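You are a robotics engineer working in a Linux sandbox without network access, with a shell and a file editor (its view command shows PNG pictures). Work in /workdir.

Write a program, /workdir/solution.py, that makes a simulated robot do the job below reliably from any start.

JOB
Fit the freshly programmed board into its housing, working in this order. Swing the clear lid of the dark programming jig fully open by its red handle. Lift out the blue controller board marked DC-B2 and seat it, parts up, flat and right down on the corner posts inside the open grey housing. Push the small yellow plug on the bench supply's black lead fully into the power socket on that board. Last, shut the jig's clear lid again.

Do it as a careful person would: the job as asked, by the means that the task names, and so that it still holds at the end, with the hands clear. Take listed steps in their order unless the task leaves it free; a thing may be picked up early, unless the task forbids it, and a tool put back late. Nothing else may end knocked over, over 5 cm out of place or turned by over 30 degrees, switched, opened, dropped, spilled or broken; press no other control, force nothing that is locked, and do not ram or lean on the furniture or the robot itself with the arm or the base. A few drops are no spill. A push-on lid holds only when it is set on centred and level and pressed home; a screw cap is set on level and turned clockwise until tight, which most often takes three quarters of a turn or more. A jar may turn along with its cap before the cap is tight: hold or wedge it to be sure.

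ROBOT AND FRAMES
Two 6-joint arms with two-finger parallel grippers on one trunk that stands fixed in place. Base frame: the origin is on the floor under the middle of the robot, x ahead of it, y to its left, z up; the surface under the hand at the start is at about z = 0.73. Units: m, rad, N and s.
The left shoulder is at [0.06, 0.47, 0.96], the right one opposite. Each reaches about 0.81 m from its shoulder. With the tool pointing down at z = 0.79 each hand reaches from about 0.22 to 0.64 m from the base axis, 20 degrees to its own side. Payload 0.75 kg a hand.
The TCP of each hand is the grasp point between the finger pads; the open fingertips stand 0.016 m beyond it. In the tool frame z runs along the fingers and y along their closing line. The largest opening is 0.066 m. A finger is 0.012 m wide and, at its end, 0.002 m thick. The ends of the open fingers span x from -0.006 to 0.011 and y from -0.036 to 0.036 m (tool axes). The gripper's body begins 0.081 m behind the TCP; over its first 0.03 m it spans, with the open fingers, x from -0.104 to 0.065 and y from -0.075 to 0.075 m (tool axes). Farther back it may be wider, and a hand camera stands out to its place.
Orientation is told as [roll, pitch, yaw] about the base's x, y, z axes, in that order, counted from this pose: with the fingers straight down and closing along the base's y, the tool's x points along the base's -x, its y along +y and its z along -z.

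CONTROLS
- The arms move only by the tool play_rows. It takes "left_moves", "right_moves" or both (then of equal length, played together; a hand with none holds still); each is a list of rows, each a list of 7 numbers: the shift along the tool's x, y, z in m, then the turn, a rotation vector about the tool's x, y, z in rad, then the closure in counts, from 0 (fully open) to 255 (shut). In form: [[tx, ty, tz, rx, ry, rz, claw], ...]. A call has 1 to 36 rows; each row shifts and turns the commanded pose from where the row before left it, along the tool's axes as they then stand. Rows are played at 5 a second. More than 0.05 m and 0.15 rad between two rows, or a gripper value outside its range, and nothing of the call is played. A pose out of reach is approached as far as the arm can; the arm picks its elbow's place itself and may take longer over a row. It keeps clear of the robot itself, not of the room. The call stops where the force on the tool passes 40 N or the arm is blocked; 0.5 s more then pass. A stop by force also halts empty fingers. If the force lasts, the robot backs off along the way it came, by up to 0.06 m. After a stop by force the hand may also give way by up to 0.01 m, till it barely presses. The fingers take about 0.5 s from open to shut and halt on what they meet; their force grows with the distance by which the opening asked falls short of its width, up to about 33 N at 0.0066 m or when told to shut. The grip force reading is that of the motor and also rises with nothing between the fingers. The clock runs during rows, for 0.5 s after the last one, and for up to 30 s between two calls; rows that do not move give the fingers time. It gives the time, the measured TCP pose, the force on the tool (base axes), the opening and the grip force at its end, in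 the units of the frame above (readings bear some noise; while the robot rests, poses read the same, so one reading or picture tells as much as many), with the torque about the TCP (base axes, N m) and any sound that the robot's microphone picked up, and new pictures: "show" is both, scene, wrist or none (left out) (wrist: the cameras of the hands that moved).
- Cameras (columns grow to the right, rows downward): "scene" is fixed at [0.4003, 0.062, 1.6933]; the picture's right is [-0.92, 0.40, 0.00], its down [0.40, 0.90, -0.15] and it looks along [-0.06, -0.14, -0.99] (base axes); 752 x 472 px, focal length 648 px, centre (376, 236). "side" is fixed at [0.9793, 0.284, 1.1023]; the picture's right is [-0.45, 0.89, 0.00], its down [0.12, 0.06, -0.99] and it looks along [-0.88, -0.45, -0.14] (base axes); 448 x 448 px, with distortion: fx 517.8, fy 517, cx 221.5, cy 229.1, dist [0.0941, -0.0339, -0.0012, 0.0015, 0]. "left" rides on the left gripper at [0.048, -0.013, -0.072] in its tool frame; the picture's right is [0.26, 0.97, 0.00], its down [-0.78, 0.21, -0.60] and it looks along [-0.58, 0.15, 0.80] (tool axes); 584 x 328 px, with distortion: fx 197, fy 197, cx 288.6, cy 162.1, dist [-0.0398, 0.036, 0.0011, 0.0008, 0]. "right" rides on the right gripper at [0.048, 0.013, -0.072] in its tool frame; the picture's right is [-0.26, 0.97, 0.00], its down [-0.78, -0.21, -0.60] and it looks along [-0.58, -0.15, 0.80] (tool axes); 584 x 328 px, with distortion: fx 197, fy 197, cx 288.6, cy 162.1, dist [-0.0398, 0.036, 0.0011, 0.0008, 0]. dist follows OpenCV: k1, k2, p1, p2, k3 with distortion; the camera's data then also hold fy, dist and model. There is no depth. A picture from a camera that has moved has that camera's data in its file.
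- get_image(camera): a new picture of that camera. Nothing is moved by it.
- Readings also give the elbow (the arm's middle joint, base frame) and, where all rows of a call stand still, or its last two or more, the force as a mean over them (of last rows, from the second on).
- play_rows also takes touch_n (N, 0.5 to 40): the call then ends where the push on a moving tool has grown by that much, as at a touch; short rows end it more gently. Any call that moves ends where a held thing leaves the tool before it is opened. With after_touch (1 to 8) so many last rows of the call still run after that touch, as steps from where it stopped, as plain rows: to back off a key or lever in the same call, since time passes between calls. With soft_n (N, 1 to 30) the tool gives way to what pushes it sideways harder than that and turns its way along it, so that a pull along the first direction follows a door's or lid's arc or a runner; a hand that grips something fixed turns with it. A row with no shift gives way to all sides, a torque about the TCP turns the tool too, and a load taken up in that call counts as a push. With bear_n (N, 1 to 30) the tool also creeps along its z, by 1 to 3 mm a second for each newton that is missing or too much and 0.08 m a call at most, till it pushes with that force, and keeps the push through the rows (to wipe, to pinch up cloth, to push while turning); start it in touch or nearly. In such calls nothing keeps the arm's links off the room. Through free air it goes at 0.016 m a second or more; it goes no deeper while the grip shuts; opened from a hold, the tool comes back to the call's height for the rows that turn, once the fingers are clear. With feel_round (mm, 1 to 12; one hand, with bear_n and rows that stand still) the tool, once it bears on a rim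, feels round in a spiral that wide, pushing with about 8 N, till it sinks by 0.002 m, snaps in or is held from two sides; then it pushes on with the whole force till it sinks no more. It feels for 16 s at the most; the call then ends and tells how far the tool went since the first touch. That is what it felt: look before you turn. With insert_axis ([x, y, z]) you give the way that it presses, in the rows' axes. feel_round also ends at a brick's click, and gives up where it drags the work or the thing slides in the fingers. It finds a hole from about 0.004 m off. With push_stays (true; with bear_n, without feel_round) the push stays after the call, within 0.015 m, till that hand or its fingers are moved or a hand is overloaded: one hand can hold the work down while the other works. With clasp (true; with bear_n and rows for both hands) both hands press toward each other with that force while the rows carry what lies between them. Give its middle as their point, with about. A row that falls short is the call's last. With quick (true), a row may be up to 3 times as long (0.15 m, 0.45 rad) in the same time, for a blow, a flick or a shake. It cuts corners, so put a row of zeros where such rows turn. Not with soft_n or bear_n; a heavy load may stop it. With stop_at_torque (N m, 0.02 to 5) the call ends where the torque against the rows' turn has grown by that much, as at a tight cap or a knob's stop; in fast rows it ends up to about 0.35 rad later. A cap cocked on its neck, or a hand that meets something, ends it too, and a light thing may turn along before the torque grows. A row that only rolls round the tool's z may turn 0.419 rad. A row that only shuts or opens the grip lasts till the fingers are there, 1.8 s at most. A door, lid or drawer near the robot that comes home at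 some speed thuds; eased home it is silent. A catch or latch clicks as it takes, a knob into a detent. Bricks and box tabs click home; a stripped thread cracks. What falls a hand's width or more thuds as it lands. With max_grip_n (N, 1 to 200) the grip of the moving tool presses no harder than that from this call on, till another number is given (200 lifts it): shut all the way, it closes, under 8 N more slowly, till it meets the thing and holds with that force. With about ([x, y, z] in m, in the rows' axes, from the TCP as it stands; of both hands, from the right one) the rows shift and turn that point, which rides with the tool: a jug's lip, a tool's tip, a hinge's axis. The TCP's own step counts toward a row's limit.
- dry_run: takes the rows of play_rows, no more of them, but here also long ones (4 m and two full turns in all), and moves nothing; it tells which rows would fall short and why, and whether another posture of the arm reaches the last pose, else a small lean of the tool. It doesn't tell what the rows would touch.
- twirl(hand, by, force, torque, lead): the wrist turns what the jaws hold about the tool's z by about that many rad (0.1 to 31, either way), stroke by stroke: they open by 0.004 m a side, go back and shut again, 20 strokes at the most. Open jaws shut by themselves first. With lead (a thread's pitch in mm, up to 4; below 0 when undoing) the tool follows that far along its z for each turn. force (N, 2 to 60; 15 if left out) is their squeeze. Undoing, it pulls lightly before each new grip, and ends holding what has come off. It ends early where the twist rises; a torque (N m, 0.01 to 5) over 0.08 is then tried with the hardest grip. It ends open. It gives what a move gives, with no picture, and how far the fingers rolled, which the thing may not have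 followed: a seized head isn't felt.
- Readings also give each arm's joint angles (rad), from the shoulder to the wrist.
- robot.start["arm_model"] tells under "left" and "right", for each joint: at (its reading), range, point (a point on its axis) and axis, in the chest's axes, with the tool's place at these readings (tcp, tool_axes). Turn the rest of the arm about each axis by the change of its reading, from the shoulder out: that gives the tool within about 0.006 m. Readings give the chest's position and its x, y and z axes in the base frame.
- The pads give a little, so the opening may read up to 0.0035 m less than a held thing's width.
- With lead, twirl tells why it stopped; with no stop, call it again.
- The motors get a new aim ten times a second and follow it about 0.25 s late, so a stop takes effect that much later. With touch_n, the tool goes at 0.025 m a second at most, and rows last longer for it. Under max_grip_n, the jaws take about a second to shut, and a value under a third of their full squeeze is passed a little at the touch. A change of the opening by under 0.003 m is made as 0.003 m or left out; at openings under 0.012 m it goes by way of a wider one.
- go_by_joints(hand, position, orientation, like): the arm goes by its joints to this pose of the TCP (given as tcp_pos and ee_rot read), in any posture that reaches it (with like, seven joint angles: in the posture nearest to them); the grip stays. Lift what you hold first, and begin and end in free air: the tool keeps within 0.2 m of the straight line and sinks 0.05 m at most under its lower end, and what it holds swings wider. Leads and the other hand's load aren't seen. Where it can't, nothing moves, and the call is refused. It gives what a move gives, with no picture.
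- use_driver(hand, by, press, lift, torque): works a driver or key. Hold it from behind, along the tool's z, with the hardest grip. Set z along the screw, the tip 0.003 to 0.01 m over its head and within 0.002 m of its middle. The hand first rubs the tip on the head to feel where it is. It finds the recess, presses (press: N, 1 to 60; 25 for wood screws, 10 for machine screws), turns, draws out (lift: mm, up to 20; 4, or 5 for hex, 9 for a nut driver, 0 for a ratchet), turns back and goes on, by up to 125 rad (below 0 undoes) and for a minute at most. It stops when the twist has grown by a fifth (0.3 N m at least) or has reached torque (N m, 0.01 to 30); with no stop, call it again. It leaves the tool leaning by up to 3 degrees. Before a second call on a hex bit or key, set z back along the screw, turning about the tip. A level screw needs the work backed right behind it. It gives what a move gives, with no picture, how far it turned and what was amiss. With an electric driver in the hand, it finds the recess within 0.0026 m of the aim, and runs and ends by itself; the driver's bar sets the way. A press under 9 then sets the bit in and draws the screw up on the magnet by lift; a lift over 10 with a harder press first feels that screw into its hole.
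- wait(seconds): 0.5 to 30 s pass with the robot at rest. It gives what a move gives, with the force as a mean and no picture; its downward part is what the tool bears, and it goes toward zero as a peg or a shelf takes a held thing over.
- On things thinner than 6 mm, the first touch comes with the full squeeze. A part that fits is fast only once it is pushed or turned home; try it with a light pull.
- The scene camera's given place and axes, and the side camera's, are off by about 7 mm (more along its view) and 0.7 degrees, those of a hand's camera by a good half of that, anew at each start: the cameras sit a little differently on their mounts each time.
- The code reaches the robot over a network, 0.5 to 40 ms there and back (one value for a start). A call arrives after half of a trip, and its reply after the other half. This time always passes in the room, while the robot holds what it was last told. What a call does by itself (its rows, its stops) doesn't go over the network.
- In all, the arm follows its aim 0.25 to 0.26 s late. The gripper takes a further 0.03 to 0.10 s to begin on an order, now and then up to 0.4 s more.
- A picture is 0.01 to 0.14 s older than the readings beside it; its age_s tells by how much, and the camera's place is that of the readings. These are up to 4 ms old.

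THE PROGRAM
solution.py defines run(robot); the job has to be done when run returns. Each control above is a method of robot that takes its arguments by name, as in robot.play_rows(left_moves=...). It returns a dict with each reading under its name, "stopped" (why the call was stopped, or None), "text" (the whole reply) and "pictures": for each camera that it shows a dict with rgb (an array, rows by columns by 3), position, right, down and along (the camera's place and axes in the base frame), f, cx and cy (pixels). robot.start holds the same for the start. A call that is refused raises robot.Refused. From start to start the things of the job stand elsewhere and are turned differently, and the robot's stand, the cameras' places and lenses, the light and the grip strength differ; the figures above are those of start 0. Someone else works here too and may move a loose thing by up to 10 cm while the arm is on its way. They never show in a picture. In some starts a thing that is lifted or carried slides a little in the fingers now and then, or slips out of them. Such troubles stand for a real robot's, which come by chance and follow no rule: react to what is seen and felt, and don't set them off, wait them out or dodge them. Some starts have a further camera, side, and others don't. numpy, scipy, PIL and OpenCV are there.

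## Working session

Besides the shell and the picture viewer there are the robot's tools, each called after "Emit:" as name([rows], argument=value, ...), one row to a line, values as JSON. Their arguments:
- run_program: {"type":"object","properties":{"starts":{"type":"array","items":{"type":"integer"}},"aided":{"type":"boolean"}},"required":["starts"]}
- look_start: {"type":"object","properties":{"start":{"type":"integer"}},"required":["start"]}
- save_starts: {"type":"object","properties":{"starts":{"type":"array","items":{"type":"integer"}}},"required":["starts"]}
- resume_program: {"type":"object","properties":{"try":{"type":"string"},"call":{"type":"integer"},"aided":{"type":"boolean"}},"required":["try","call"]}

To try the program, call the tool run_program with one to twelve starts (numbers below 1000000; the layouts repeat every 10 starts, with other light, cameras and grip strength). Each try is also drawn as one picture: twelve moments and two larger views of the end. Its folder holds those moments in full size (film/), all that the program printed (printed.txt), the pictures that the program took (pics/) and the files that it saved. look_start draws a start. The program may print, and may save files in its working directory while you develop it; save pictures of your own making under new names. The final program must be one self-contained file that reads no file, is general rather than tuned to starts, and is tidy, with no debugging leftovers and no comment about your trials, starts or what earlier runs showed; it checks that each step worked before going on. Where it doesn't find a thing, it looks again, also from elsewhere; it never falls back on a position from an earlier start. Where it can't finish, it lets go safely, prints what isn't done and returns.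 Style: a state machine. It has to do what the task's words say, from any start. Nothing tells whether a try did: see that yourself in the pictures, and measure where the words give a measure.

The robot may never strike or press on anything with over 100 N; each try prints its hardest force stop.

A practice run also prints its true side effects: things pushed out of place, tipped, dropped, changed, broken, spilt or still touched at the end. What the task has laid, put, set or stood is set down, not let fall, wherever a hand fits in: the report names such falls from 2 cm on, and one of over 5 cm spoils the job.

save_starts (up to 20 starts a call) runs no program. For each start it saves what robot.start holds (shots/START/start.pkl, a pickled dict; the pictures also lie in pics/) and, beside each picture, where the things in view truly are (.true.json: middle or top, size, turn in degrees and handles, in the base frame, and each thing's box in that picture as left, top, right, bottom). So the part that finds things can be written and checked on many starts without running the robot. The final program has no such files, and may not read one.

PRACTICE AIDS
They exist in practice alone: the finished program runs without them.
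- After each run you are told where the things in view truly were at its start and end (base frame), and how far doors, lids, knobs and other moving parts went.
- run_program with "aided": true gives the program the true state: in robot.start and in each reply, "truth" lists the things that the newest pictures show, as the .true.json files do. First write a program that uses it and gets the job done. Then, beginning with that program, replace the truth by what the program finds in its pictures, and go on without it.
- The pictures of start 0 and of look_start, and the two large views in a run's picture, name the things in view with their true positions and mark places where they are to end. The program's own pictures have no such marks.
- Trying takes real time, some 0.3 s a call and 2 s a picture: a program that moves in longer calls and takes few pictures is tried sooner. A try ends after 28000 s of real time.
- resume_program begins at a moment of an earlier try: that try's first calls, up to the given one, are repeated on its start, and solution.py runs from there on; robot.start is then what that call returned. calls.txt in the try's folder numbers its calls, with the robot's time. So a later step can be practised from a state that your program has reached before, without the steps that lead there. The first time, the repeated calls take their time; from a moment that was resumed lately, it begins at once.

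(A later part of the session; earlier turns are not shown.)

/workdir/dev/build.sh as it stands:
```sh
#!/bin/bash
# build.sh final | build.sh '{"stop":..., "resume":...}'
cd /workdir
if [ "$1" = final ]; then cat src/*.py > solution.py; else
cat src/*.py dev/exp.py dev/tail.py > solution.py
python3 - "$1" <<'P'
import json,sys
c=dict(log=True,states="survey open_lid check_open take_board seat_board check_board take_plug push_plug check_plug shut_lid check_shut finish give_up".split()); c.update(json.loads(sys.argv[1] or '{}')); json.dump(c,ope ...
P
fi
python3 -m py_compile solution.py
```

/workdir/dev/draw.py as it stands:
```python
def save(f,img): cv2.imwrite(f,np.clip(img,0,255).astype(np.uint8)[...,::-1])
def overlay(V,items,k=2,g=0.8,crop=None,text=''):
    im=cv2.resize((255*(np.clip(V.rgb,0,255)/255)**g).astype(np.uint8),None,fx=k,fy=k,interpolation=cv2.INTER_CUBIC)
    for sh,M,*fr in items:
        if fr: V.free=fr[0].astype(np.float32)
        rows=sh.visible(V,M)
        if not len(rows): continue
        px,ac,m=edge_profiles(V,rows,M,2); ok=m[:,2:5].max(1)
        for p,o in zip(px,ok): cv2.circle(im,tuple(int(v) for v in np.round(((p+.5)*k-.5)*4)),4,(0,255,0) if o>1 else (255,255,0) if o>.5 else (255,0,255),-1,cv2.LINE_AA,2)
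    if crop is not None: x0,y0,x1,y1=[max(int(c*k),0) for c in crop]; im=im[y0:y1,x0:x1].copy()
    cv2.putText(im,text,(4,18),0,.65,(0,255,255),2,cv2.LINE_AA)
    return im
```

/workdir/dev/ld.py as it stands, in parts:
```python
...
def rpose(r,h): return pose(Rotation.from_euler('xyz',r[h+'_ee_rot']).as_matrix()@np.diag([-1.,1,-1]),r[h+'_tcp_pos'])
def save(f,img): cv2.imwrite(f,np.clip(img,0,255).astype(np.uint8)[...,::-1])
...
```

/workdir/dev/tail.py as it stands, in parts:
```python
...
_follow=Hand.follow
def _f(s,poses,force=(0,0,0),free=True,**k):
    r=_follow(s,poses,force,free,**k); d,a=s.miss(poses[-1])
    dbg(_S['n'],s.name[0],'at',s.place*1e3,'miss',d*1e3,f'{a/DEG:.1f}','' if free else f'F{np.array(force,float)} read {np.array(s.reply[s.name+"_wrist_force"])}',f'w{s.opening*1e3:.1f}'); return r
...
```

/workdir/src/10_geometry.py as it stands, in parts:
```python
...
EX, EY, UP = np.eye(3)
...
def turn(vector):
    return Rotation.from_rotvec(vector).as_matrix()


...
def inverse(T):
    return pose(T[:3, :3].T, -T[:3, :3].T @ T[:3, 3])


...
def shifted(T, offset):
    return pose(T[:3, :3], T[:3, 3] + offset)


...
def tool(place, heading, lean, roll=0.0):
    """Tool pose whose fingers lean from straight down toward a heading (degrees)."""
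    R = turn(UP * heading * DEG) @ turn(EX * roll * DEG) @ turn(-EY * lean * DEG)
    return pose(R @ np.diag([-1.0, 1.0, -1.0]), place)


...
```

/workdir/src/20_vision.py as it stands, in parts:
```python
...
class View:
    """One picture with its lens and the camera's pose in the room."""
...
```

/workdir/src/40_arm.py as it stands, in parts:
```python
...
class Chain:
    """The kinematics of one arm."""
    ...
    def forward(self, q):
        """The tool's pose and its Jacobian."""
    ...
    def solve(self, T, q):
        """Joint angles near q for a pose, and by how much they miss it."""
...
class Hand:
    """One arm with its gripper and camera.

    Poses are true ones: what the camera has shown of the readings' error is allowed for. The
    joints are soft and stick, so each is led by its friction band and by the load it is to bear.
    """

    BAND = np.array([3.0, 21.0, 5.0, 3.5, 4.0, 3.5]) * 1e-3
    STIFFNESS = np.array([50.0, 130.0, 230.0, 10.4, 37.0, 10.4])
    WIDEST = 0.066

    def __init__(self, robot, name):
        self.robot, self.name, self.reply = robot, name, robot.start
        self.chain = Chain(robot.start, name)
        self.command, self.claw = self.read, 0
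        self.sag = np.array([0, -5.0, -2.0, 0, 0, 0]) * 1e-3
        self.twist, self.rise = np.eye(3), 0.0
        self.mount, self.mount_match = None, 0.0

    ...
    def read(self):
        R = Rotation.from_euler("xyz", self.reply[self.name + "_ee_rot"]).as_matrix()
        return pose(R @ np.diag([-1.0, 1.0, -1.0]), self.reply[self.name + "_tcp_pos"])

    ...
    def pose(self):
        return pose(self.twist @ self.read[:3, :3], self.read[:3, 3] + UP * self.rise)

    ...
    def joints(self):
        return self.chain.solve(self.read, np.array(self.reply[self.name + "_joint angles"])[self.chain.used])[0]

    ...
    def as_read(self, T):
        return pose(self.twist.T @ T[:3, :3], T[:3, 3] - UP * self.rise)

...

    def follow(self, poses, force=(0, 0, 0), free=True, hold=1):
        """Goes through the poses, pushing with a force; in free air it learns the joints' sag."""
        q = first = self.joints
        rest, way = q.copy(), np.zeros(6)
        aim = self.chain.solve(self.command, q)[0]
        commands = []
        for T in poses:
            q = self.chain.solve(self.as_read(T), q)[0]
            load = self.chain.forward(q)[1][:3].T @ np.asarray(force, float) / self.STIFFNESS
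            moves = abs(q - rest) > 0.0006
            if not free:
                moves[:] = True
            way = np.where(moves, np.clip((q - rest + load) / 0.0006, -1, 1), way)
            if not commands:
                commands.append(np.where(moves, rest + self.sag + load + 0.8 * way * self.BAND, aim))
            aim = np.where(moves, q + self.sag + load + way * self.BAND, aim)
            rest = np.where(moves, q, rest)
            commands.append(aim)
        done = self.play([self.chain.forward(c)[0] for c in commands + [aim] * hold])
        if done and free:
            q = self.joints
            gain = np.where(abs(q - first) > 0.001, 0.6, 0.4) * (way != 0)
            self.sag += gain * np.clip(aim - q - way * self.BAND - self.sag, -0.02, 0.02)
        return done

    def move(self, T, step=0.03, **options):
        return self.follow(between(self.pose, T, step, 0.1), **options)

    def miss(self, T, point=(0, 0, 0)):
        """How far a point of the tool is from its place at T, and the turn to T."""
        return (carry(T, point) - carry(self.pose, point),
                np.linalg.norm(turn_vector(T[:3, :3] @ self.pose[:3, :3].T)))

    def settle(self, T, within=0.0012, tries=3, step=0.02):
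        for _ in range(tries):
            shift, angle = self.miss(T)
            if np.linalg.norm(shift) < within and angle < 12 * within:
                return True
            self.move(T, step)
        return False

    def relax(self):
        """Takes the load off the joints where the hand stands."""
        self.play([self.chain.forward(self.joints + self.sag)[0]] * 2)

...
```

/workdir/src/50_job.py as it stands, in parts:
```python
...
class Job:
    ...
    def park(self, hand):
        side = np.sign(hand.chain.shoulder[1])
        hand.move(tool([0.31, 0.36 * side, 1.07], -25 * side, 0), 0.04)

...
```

View /workdir/view/a.png

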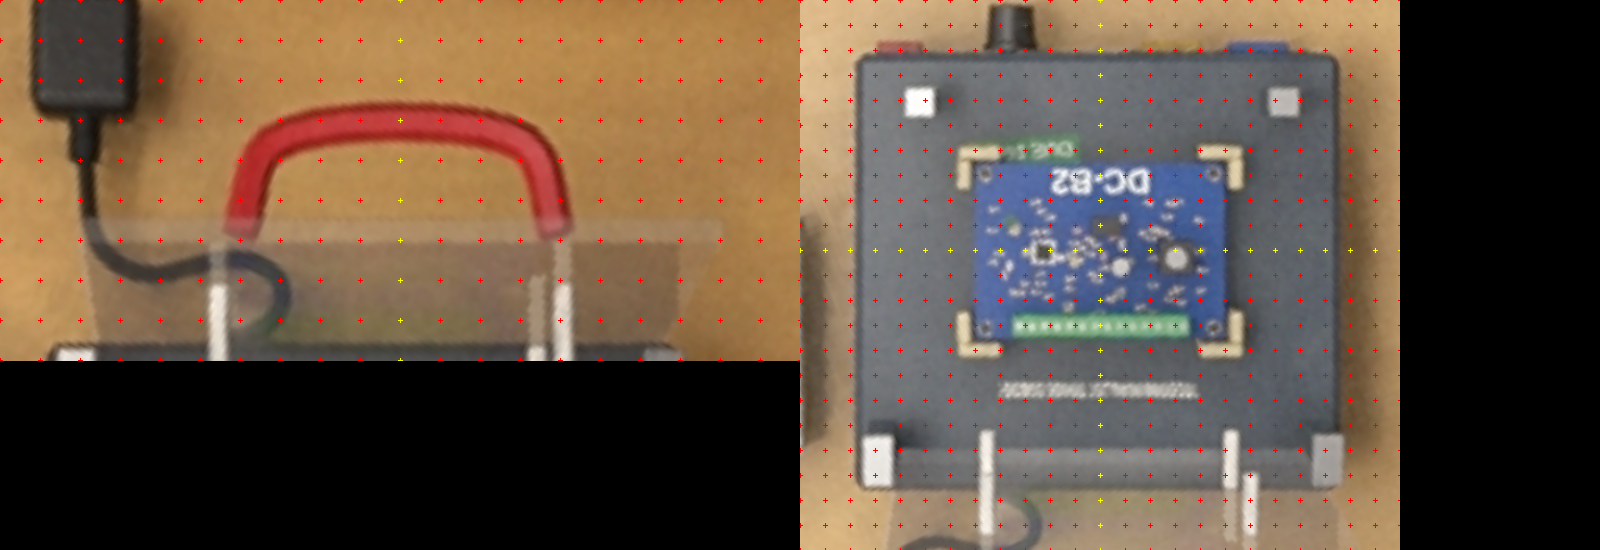

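```bash
cd /workdir
cat > dev/j1.py <<'P'
exec(open('dev/ld.py').read())
run,st,h=sys.argv[1],sys.argv[2],sys.argv[3]
d=pickle.load(open(f'runs/{run}/log.pkl','rb')); S=pickle.load(open(f'runs/{run}/{st}','rb')); H=S[0]['hands'][h=='right']
ch=Chain(S[0]['start'],h); cmd=H['command']; last=H['reply']; q=ch.solve(rpose(last,h),np.array(last[h+'_joint angles'])[ch.used])[0]
np.set_printoptions(precision=1,suppress=True); given=None
for n,k,kw,r in d['log']:
    if n<=S[2] or n>S[2]+int(sys.argv[4]): continue
    if k=='play_rows' and h+'_moves' in kw:
        for row in kw[h+'_moves']: cmd=cmd@pose(turn(row[3:6]),row[:3])
        q2=ch.solve(rpose(r,h),q)[0]; a=ch.solve(cmd,q)[0]
        print(n,'dq',(q2-q)*1e3,'lead',(a-q2)*1e3); q=q2; last=r
    elif k=='get_image' and h in r['pictures']:
        if given is None: print([x for x in r if x!='truth'])
        given=inverse(rpose(last,h))@View(r['pictures'][h]).pose; print(n,'   pic',given[:3,3]*1e3,r['clock']-last['clock'] if 'clock' in r else '')
P
python3 dev/j1.py 011_start0 st_72_take_plug.pkl right 28
```

```text
74 dq [ 248.7  625.    39.2  -31.3 -940.3   98.7] lead [-14.6   2.6 -12.9  15.6  13.7 -22. ]
75 dq [ 0.1  1.1 -2.9  2.9 -2.4 -2.1] lead [-14.8   1.5 -10.1  12.7  16.1 -19.8]
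['stopped', 'text', 'taken', 'pictures']
76    pic [ 48.3  12.3 -72.2] 
77 dq [  -1.8  138.   -30.4   -2.  -110.8    3. ] lead [-18.6   1.   -8.2  27.   13.2 -31.9]
78    pic [ 48.6  12.4 -72.2] 
79 dq [ -9.   89.8 -37.   20.1 -50.6 -24.2] lead [-14.9   0.4  -2.1  14.1   5.1 -20.1]
80    pic [ 48.6  12.7 -72.3] 
81 dq [  1.7  85.3 -37.  -20.8 -52.9  13.6] lead [-10.7  -0.8  -0.9  21.4   7.9 -23. ]
82 dq [ 1.1 -1.8 -3.8 10.4  4.4 -3.8] lead [-11.7 -42.5  15.8  24.6   3.5 -30.6]
83 dq [-1.5 -1.7  7.8  0.9 -7.2 -5.9] lead [-16.3 -41.4  13.3  24.2  10.4 -26.9]
84    pic [ 48.7  12.4 -72.3] 
85 dq [  1.   -5.6   4.   19.1  10.3 -12.7] lead [-10.6 -40.3  10.    5.1  14.3  -5.6]
86 dq [  0.9   4.4  -2.3 -19.6  -4.6  27.3] lead [-11.5  -1.8   0.5  18.    8.9 -24. ]
87 dq [ -4.9  -1.5  -5.7   6.5  11.9 -22.2] lead [-12.6 -44.1   5.9  11.5   5.9 -15.9]
88 dq [-0.  -1.4 -2.9 -1.9  2.3 -2.1] lead [-12.6 -42.7   8.8  13.4   3.6 -13.8]
89    pic [ 48.4  12.4 -72.2] 
90 dq [  -0.2 -137.1   -7.6   13.4  144.6   -7.3] lead [-12.4 -39.5  -2.7  19.5  12.6 -22.3]
91 dq [193.   30.4 -40.5 -64.6  16.2 148.4] lead [ -9.1  -1.5  -2.3  18.1  10.6 -14.8]
92    pic [ 48.6  12.6 -72.4] 
93    pic [ 48.6  12.6 -72.4] 
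94 dq [-15.3  78.4 -34.8  -2.6 -45.   -8.3] lead [-15.   -2.9   3.7  28.6   0.7 -27.8]
95 dq [-0.4 -2.7  3.2  5.8 -8.1 -6.2] lead [-14.5 -43.5  13.6  25.7   7.4 -25.3]
96    pic [ 48.5  12.4 -72.5] 
97 dq [ -1.2   7.6  14.1  -8.7 -23.1  10.2] lead [-14.6  -1.6  12.5  25.3   6.8 -26.3]
98    pic [ 48.6  12.6 -72.4] 
99 dq [ 2.5  2.7 -0.9 -2.   0.4 -0.6] lead [ -9.4  -2.4   2.1  23.6   6.4 -19.7]
100    pic [ 48.9  12.8 -72.3] 
```

```bash
cd /workdir && cat > dev/exp.py <<'P'
def survey(self):
    rng = np.random.default_rng(0)
    for hand, T0 in ((self.hands[1], tool([0.39, -0.10, 0.87], 40, 18)), (self.hands[0], tool([0.40, -0.09, 0.87], -45, 33))):
        for h in self.hands: self.park(h)
        hand.settle(T0, 0.002)
        play = hand.play
        for mode in (0, 1, 2, 0, 1, 2):
            def p(commands, **k):
                A = commands[-1]
                r = lambda a: A @ pose(turn(UP * a), [0, 0, 0])
                if mode == 1: commands = commands[:-1] + [r(0.013), r(-0.013), r(0.026), A, A]
                if mode == 2: commands = commands + [A] * 4
                return play(commands, **k)
            hand.play = p
            E = []
            for i in range(12):
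                T = shifted(T0, rng.uniform(-1, 1, 3) * 0.002)
                hand.move(T)
                E.append(hand.miss(T)[0] * 1e3)
            print(hand.name, mode, np.sqrt(np.mean(np.square(E), 0)).round(2).tolist(), np.linalg.norm(E, axis=1).max().round(1), hand.joints[4].round(2))
        hand.play = play
Job.survey = survey
P
dev/build.sh
```

```text
(no output)
```

Emit:
run_program(starts=[0], aided=true)

```text
start 0: the program ran to its end; ended at 264 s after 153 calls; force stops 0; side effects: none; picture: runs/013_start0/film.png
truly, at the start (base frame, m): programming jig lid middle [0.487, 0.036, 0.843], turned to -0.0 degrees (shut 0.0, open 95.0); controller board middle [0.484, 0.039, 0.823], turned -135.0 degrees; controller housing top [0.375, -0.12, 0.741], turned -135.0 degrees; supply lead plug middle [0.441, -0.17, 0.748], turned -67.0 degrees; programming jig power button middle [0.367, 0.039, 0.758], slid to -0.0 (shut 0.0, open 0.002); firmware dial middle [0.395, 0.078, 0.76], turned to 0.0 degrees (shut 0.0, open 90.0); controller housing middle [0.375, -0.12, 0.746], turned -135.0 degrees; jig test key middle [0.45, 0.121, 0.75], slid to -0.0 (shut 0.0, open 0.002); programming jig middle [0.491, 0.032, 0.788], turned -135.0 degrees; jig program key middle [0.477, 0.148, 0.75], slid to -0.0 (shut 0.0, open 0.002); housing cover middle [0.12, -0.262, 0.734], turned -135.0 degrees; memory chip middle [0.365, -0.314, 0.734], turned -138.0 degrees; memory chip middle [0.333, -0.346, 0.734], turned -135.0 degrees; memory chip middle [0.301, -0.378, 0.734], turned -132.0 degrees; programming jig cord middle [0.537, -0.094, 0.746]; programming jig plug middle [0.558, -0.163, 0.751], turned -135.0 degrees
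truly, at the end (base frame, m): programming jig lid middle [0.487, 0.036, 0.843], turned to -0.0 degrees (shut 0.0, open 95.0); controller board middle [0.484, 0.039, 0.823], turned -135.0 degrees; controller housing top [0.375, -0.12, 0.741], turned -135.0 degrees; supply lead plug middle [0.441, -0.17, 0.748], turned -67.0 degrees; controller housing middle [0.375, -0.12, 0.746], turned -135.0 degrees; programming jig power button middle [0.367, 0.039, 0.758], slid to -0.0 (shut 0.0, open 0.002); programming jig middle [0.491, 0.032, 0.788], turned -135.0 degrees; programming jig cord middle [0.537, -0.094, 0.746]; firmware dial middle [0.395, 0.078, 0.76], turned to 0.0 degrees (shut 0.0, open 90.0); programming jig plug middle [0.558, -0.163, 0.751], turned -135.0 degrees; jig test key middle [0.45, 0.121, 0.75], slid to -0.0 (shut 0.0, open 0.002); memory chip middle [0.365, -0.314, 0.734], turned -138.0 degrees; supply lead middle [0.623, -0.155, 0.739]; jig program key middle [0.477, 0.148, 0.75], slid to -0.0 (shut 0.0, open 0.002); memory chip middle [0.333, -0.346, 0.734], turned -135.0 degrees; terminal screwdriver middle [0.409, -0.381, 0.738], turned -140.0 degrees
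truly, parts that move: programming jig lid turns from 0 (shut) to 95 (open) degrees: -0 at the start, -0 to -0 on the way, -0 at the end; programming jig power button slides from 0 (shut) to 2 (open) mm: -0 at the start, -0 to -0 on the way, -0 at the end; firmware dial turns from 0 (shut) to 90 (open) degrees: 0 at the start, 0 to 0 on the way, 0 at the end; jig test key slides from 0 (shut) to 2 (open) mm: -0 at the start, -0 to -0 on the way, -0 at the end; jig program key slides from 0 (shut) to 2 (open) mm: -0 at the start, -0 to -0 on the way, -0 at the end; chip erase key slides from 0 (shut) to 2 (open) mm: -0 at the start, -0 to -0 on the way, -0 at the end; chip write key slides from 0 (shut) to 2 (open) mm: -0 at the start, -0 to -0 on the way, -0 at the end; chip socket lever turns from 0 (shut) to 85 (open) degrees: 85 at the start, 85 to 85 on the way, 85 at the end
right 0 [0.76, 1.21, 2.05] 4.2 0.74
right 1 [1.41, 0.85, 1.78] 3.9 0.74
right 2 [0.87, 0.83, 1.55] 2.7 0.74
right 0 [0.62, 0.78, 1.02] 2.2 0.73
right 1 [1.33, 1.52, 2.23] 3.8 0.74
right 2 [0.76, 0.85, 1.53] 4.0 0.74
left 0 [0.89, 0.86, 2.16] 5.2 0.75
left 1 [1.39, 1.08, 1.61] 3.9 0.76
left 2 [0.56, 0.78, 1.56] 3.9 0.74
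left 0 [0.6, 0.95, 1.16] 2.8 0.75
left 1 [0.71, 0.73, 1.08] 3.1 0.74
left 2 [0.67, 0.84, 1.9] 3.9 0.76
survey@0
```

```bash
cd /workdir && cat > dev/j2.py <<'P'
exec(open('dev/ld.py').read())
d=pickle.load(open(f'runs/013_start0/log.pkl','rb')); out={}
for h in ('right','left'):
    ch=Chain(d['start'],h); cmd=rpose(d['start'],h); q=ch.zero; D=[]
    for n,k,kw,r in d['log']:
        if k=='play_rows' and h+'_moves' in kw:
            for row in kw[h+'_moves']: cmd=cmd@pose(turn(row[3:6]),row[:3])
            q2=ch.solve(rpose(r,h),np.array(r[h+'_joint angles'])[ch.used])[0]; a=ch.solve(cmd,q2)[0]
            if abs(q2-q).max()<.06: D.append(np.r_[q,q2,a,len(kw[h+'_moves'])])
            q=q2
    out[h]=np.array(D)
pickle.dump(out,open('dev/small.pkl','wb'))
im=np.full((660,1560,3),255,np.uint8)
for i,h in enumerate(out):
    D=out[h]
    for j in range(6):
        x=(D[:,6+j]-D[:,j])*1e3; y=(D[:,12+j]-D[:,6+j])*1e3; y0=np.median(y) if j!=1 else (y.max()+y.min())/2; y=y-y0
        cx,cy=130+260*j,165+330*i; cv2.line(im,(cx-120,cy),(cx+120,cy),(180,180,180)); cv2.line(im,(cx,cy-150),(cx,cy+150),(180,180,180))
        for t in (-20,-10,10,20): cv2.circle(im,(cx,cy-5*t),2,(0,0,0),-1); cv2.circle(im,(cx+5*t,cy),2,(0,0,0),-1)
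        for k,(a,b) in enumerate(zip(x,y)): cv2.circle(im,(int(cx+5*a),int(cy-5*b)),2,[(255,0,0),(0,160,0),(0,0,255)][(k//12)%3],-1)
        cv2.putText(im,f'{h[0]}{j} {y0:.0f}',(cx-120,cy-140),0,.6,(0,0,0))
save('view/a.png',im)
P
python3 dev/j2.py
```

```text
(no output)
```

View /workdir/view/a.png

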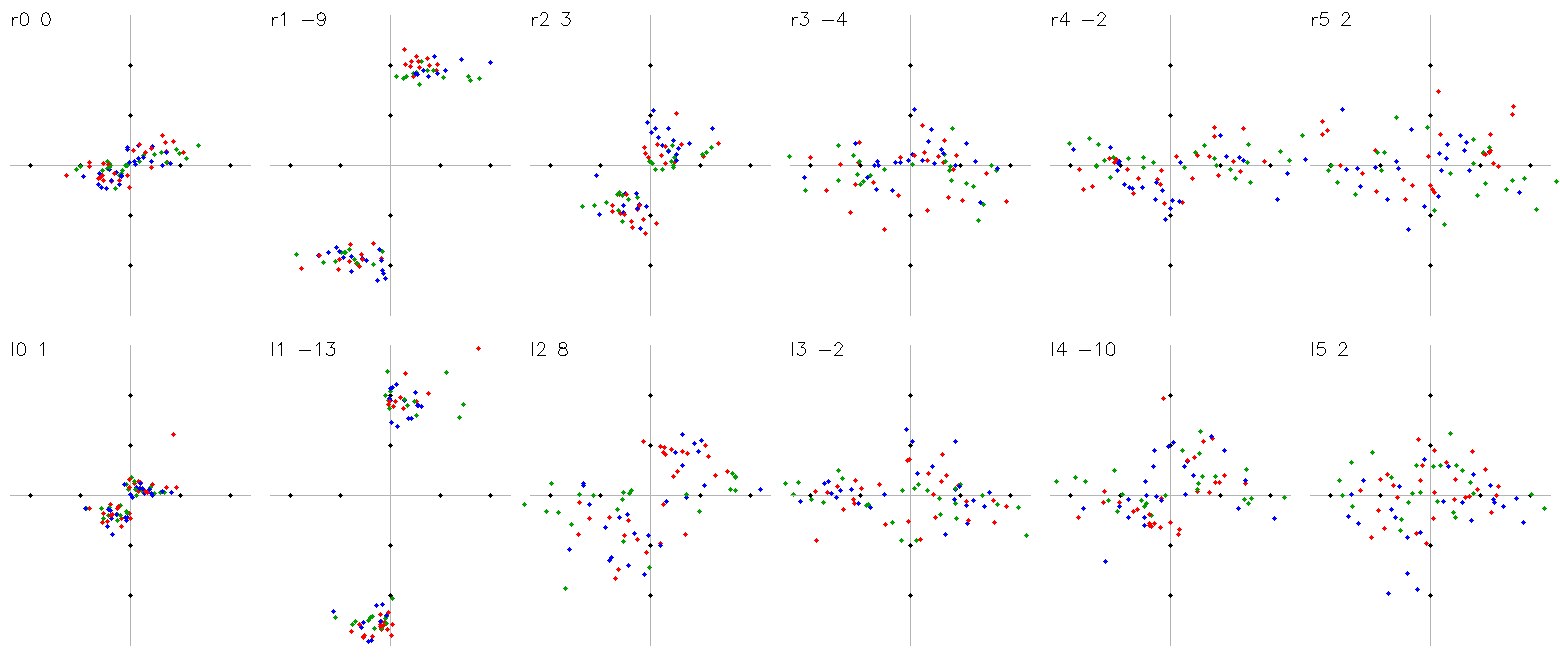

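```bash
cd /workdir && python3 - <<'P'
s=open('src/40_arm.py').read()
a=s.index('    def follow('); b=s.index('    def move(')
s=s[:a]+'''    def follow(self, poses, force=None, hold=1):
        """Goes through the poses: in free air, or against something with a force."""
        q = first = self.joints
        rest, way = q.copy(), np.zeros(6)
        aim = self.chain.solve(self.command, q)[0]
        sag, band = self.friction.T
        aims = []
        for T in poses:
            q = self.chain.solve(self.as_read(T), q)[0]
            load = 0 if force is None else self.chain.forward(q)[1][:3].T @ force / self.STIFFNESS
            moves = (abs(q - rest) > 0.0004) | (force is not None)
            way = np.where(moves, np.clip((q - rest + load) / 0.0004, -1, 1), way)
            if not aims:
                aims.append(np.where(moves, rest + sag + load + 0.8 * way * band, aim))
            aim = np.where(moves, q + sag + load + way * band, aim)
            rest = np.where(moves, q, rest)
            aims.append(aim)
        if force is None:
            aims += [aim + [0, 0, 0, 0, 0, roll] for roll in self.NUDGES]
        done = self.play([self.chain.forward(c)[0] for c in aims + [aim] * hold])
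        if done and force is None:
            self.learn(aim - self.joints, way, abs(self.joints - first).max())
        return done

    def learn(self, lags, ways, travel):
        """A Kalman step on each joint's sag and friction band, from how far it stayed behind its aim."""
        for friction, doubt, lag, way in zip(self.friction, self.doubt, lags, ways):
            doubt[0, 0] += (0.0005 + 0.01 * travel) ** 2
            if way:
                h = np.array([1, way])
                gain = doubt @ h / (h @ doubt @ h + (0.0012 + 0.005 * travel) ** 2)
                friction += gain * np.clip(lag - h @ friction, -0.015, 0.015)
                doubt -= np.outer(gain, h @ doubt)

'''+s[b:]
s=s.replace('''    BAND = np.array([3.0, 21.0, 5.0, 3.5, 4.0, 3.5]) * 1e-3
''','''    # Small rolls make the robot solve for its joints anew, which it skips for a pose that is nearly met.
    NUDGES = (0.014, -0.014, 0.014, -0.014, 0.014, 0)
''')
s=s.replace('''        self.sag = np.array([0, -5.0, -2.0, 0, 0, 0]) * 1e-3
''','''        self.friction = np.array([[0, -9, 2, 0, -3, 0], [2, 20, 4.5, 0.5, 1, 0.5]], float).T * 1e-3
        self.doubt = np.array([np.diag([0.005, 0.0005 + 0.1 * band]) ** 2 for band in self.friction[:, 1]])
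''')
s=s.replace("self.joints + self.sag","self.joints + self.friction[:, 0]")
open('src/40_arm.py','w').write(s)
s=open('dev/tail.py').read()
s=s.replace("def _f(s,poses,force=(0,0,0),free=True,**k):\n    r=_follow(s,poses,force,free,**k);","def _f(s,poses,force=None,**k):\n    free=force is None; r=_follow(s,poses,force,**k);")
open('dev/tail.py','w').write(s)
P
cat > dev/exp.py <<'P'
def survey(self):
    rng = np.random.default_rng(0)
    for hand, T0 in ((self.hands[1], tool([0.39, -0.10, 0.87], 40, 18)), (self.hands[0], tool([0.40, -0.09, 0.87], -45, 33))):
        for h in self.hands: self.park(h)
        hand.settle(T0, 0.002)
        for mode in (0, 1, 2, 0):
            hand.NUDGES = [(0.014, -0.014, 0.014, -0.014, 0.014, 0), (0.03, -0.03, 0.03, -0.03, 0.014, -0.014, 0.014, 0, 0), (0, 0, 0)][mode]
            E = []
            for i in range(10):
                T = shifted(T0, rng.uniform(-1, 1, 3) * 0.002)
                hand.move(T)
                E.append(hand.miss(T)[0] * 1e3)
            print(hand.name, mode, np.sqrt(np.mean(np.square(E), 0)).round(2).tolist(), np.linalg.norm(E, axis=1).max().round(1), hand.friction[:, 1] * 1e3)
Job.survey = survey
P
dev/build.sh
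```

```text
(no output)
```

Emit:
run_program(starts=[0], aided=true)

```text
start 0: the program ran to its end; ended at 221 s after 89 calls; force stops 0; side effects: none; picture: runs/014_start0/film.png
truly, at the start (base frame, m): programming jig lid middle [0.487, 0.036, 0.843], turned to -0.0 degrees (shut 0.0, open 95.0); controller board middle [0.484, 0.039, 0.823], turned -135.0 degrees; controller housing top [0.375, -0.12, 0.741], turned -135.0 degrees; supply lead plug middle [0.441, -0.17, 0.748], turned -67.0 degrees; programming jig power button middle [0.367, 0.039, 0.758], slid to -0.0 (shut 0.0, open 0.002); firmware dial middle [0.395, 0.078, 0.76], turned to 0.0 degrees (shut 0.0, open 90.0); controller housing middle [0.375, -0.12, 0.746], turned -135.0 degrees; jig test key middle [0.45, 0.121, 0.75], slid to -0.0 (shut 0.0, open 0.002); programming jig middle [0.491, 0.032, 0.788], turned -135.0 degrees; jig program key middle [0.477, 0.148, 0.75], slid to -0.0 (shut 0.0, open 0.002); housing cover middle [0.12, -0.262, 0.734], turned -135.0 degrees; memory chip middle [0.365, -0.314, 0.734], turned -138.0 degrees; memory chip middle [0.333, -0.346, 0.734], turned -135.0 degrees; memory chip middle [0.301, -0.378, 0.734], turned -132.0 degrees; programming jig cord middle [0.537, -0.094, 0.746]; programming jig plug middle [0.558, -0.163, 0.751], turned -135.0 degrees
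truly, at the end (base frame, m): programming jig lid middle [0.487, 0.036, 0.843], turned to -0.0 degrees (shut 0.0, open 95.0); controller board middle [0.484, 0.039, 0.823], turned -135.0 degrees; controller housing top [0.375, -0.12, 0.741], turned -135.0 degrees; supply lead plug middle [0.441, -0.17, 0.748], turned -67.0 degrees; controller housing middle [0.375, -0.12, 0.746], turned -135.0 degrees; programming jig power button middle [0.367, 0.039, 0.758], slid to -0.0 (shut 0.0, open 0.002); programming jig middle [0.491, 0.032, 0.788], turned -135.0 degrees; programming jig cord middle [0.537, -0.094, 0.746]; programming jig plug middle [0.558, -0.163, 0.751], turned -135.0 degrees; firmware dial middle [0.395, 0.078, 0.76], turned to 0.0 degrees (shut 0.0, open 90.0); jig test key middle [0.45, 0.121, 0.75], slid to -0.0 (shut 0.0, open 0.002); memory chip middle [0.365, -0.314, 0.734], turned -138.0 degrees; supply lead middle [0.623, -0.155, 0.739]; jig program key middle [0.477, 0.148, 0.75], slid to -0.0 (shut 0.0, open 0.002); memory chip middle [0.333, -0.346, 0.734], turned -135.0 degrees; terminal screwdriver middle [0.409, -0.381, 0.738], turned -140.0 degrees
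truly, parts that move: programming jig lid turns from 0 (shut) to 95 (open) degrees: -0 at the start, -0 to -0 on the way, -0 at the end; programming jig power button slides from 0 (shut) to 2 (open) mm: -0 at the start, -0 to -0 on the way, -0 at the end; firmware dial turns from 0 (shut) to 90 (open) degrees: 0 at the start, 0 to 0 on the way, 0 at the end; jig test key slides from 0 (shut) to 2 (open) mm: -0 at the start, -0 to -0 on the way, -0 at the end; jig program key slides from 0 (shut) to 2 (open) mm: -0 at the start, -0 to -0 on the way, -0 at the end; chip erase key slides from 0 (shut) to 2 (open) mm: -0 at the start, -0 to -0 on the way, -0 at the end; chip write key slides from 0 (shut) to 2 (open) mm: -0 at the start, -0 to -0 on the way, -0 at the end; chip socket lever turns from 0 (shut) to 85 (open) degrees: 85 at the start, 85 to 85 on the way, 85 at the end
right 0 [0.54, 0.37, 0.76] 1.7 [ 1.3 17.1  4.5  0.5  0.3 -1.2]
right 1 [0.43, 0.45, 0.37] 1.1 [ 1.  16.9  3.6 -0.3  0.  -1.1]
right 2 [0.61, 0.71, 0.74] 2.2 [ 1.3 17.4  4.4  0.   0.4 -0.3]
right 0 [0.39, 0.63, 0.67] 2.3 [ 1.  17.4  4.3 -0.2  0.4 -0.8]
left 0 [0.4, 0.48, 0.95] 1.7 [ 2.  20.4  3.1 -0.   0.7  0. ]
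left 1 [0.55, 0.36, 0.6] 1.3 [ 1.8 20.1  2.3 -0.1  0.6  0.9]
left 2 [0.46, 0.64, 0.91] 2.6 [ 2.1 20.9  4.   0.6  1.8  1.4]
left 0 [0.43, 0.55, 0.47] 1.3 [ 2.1 20.9  4.   0.4  1.7  1.2]
survey@0
```

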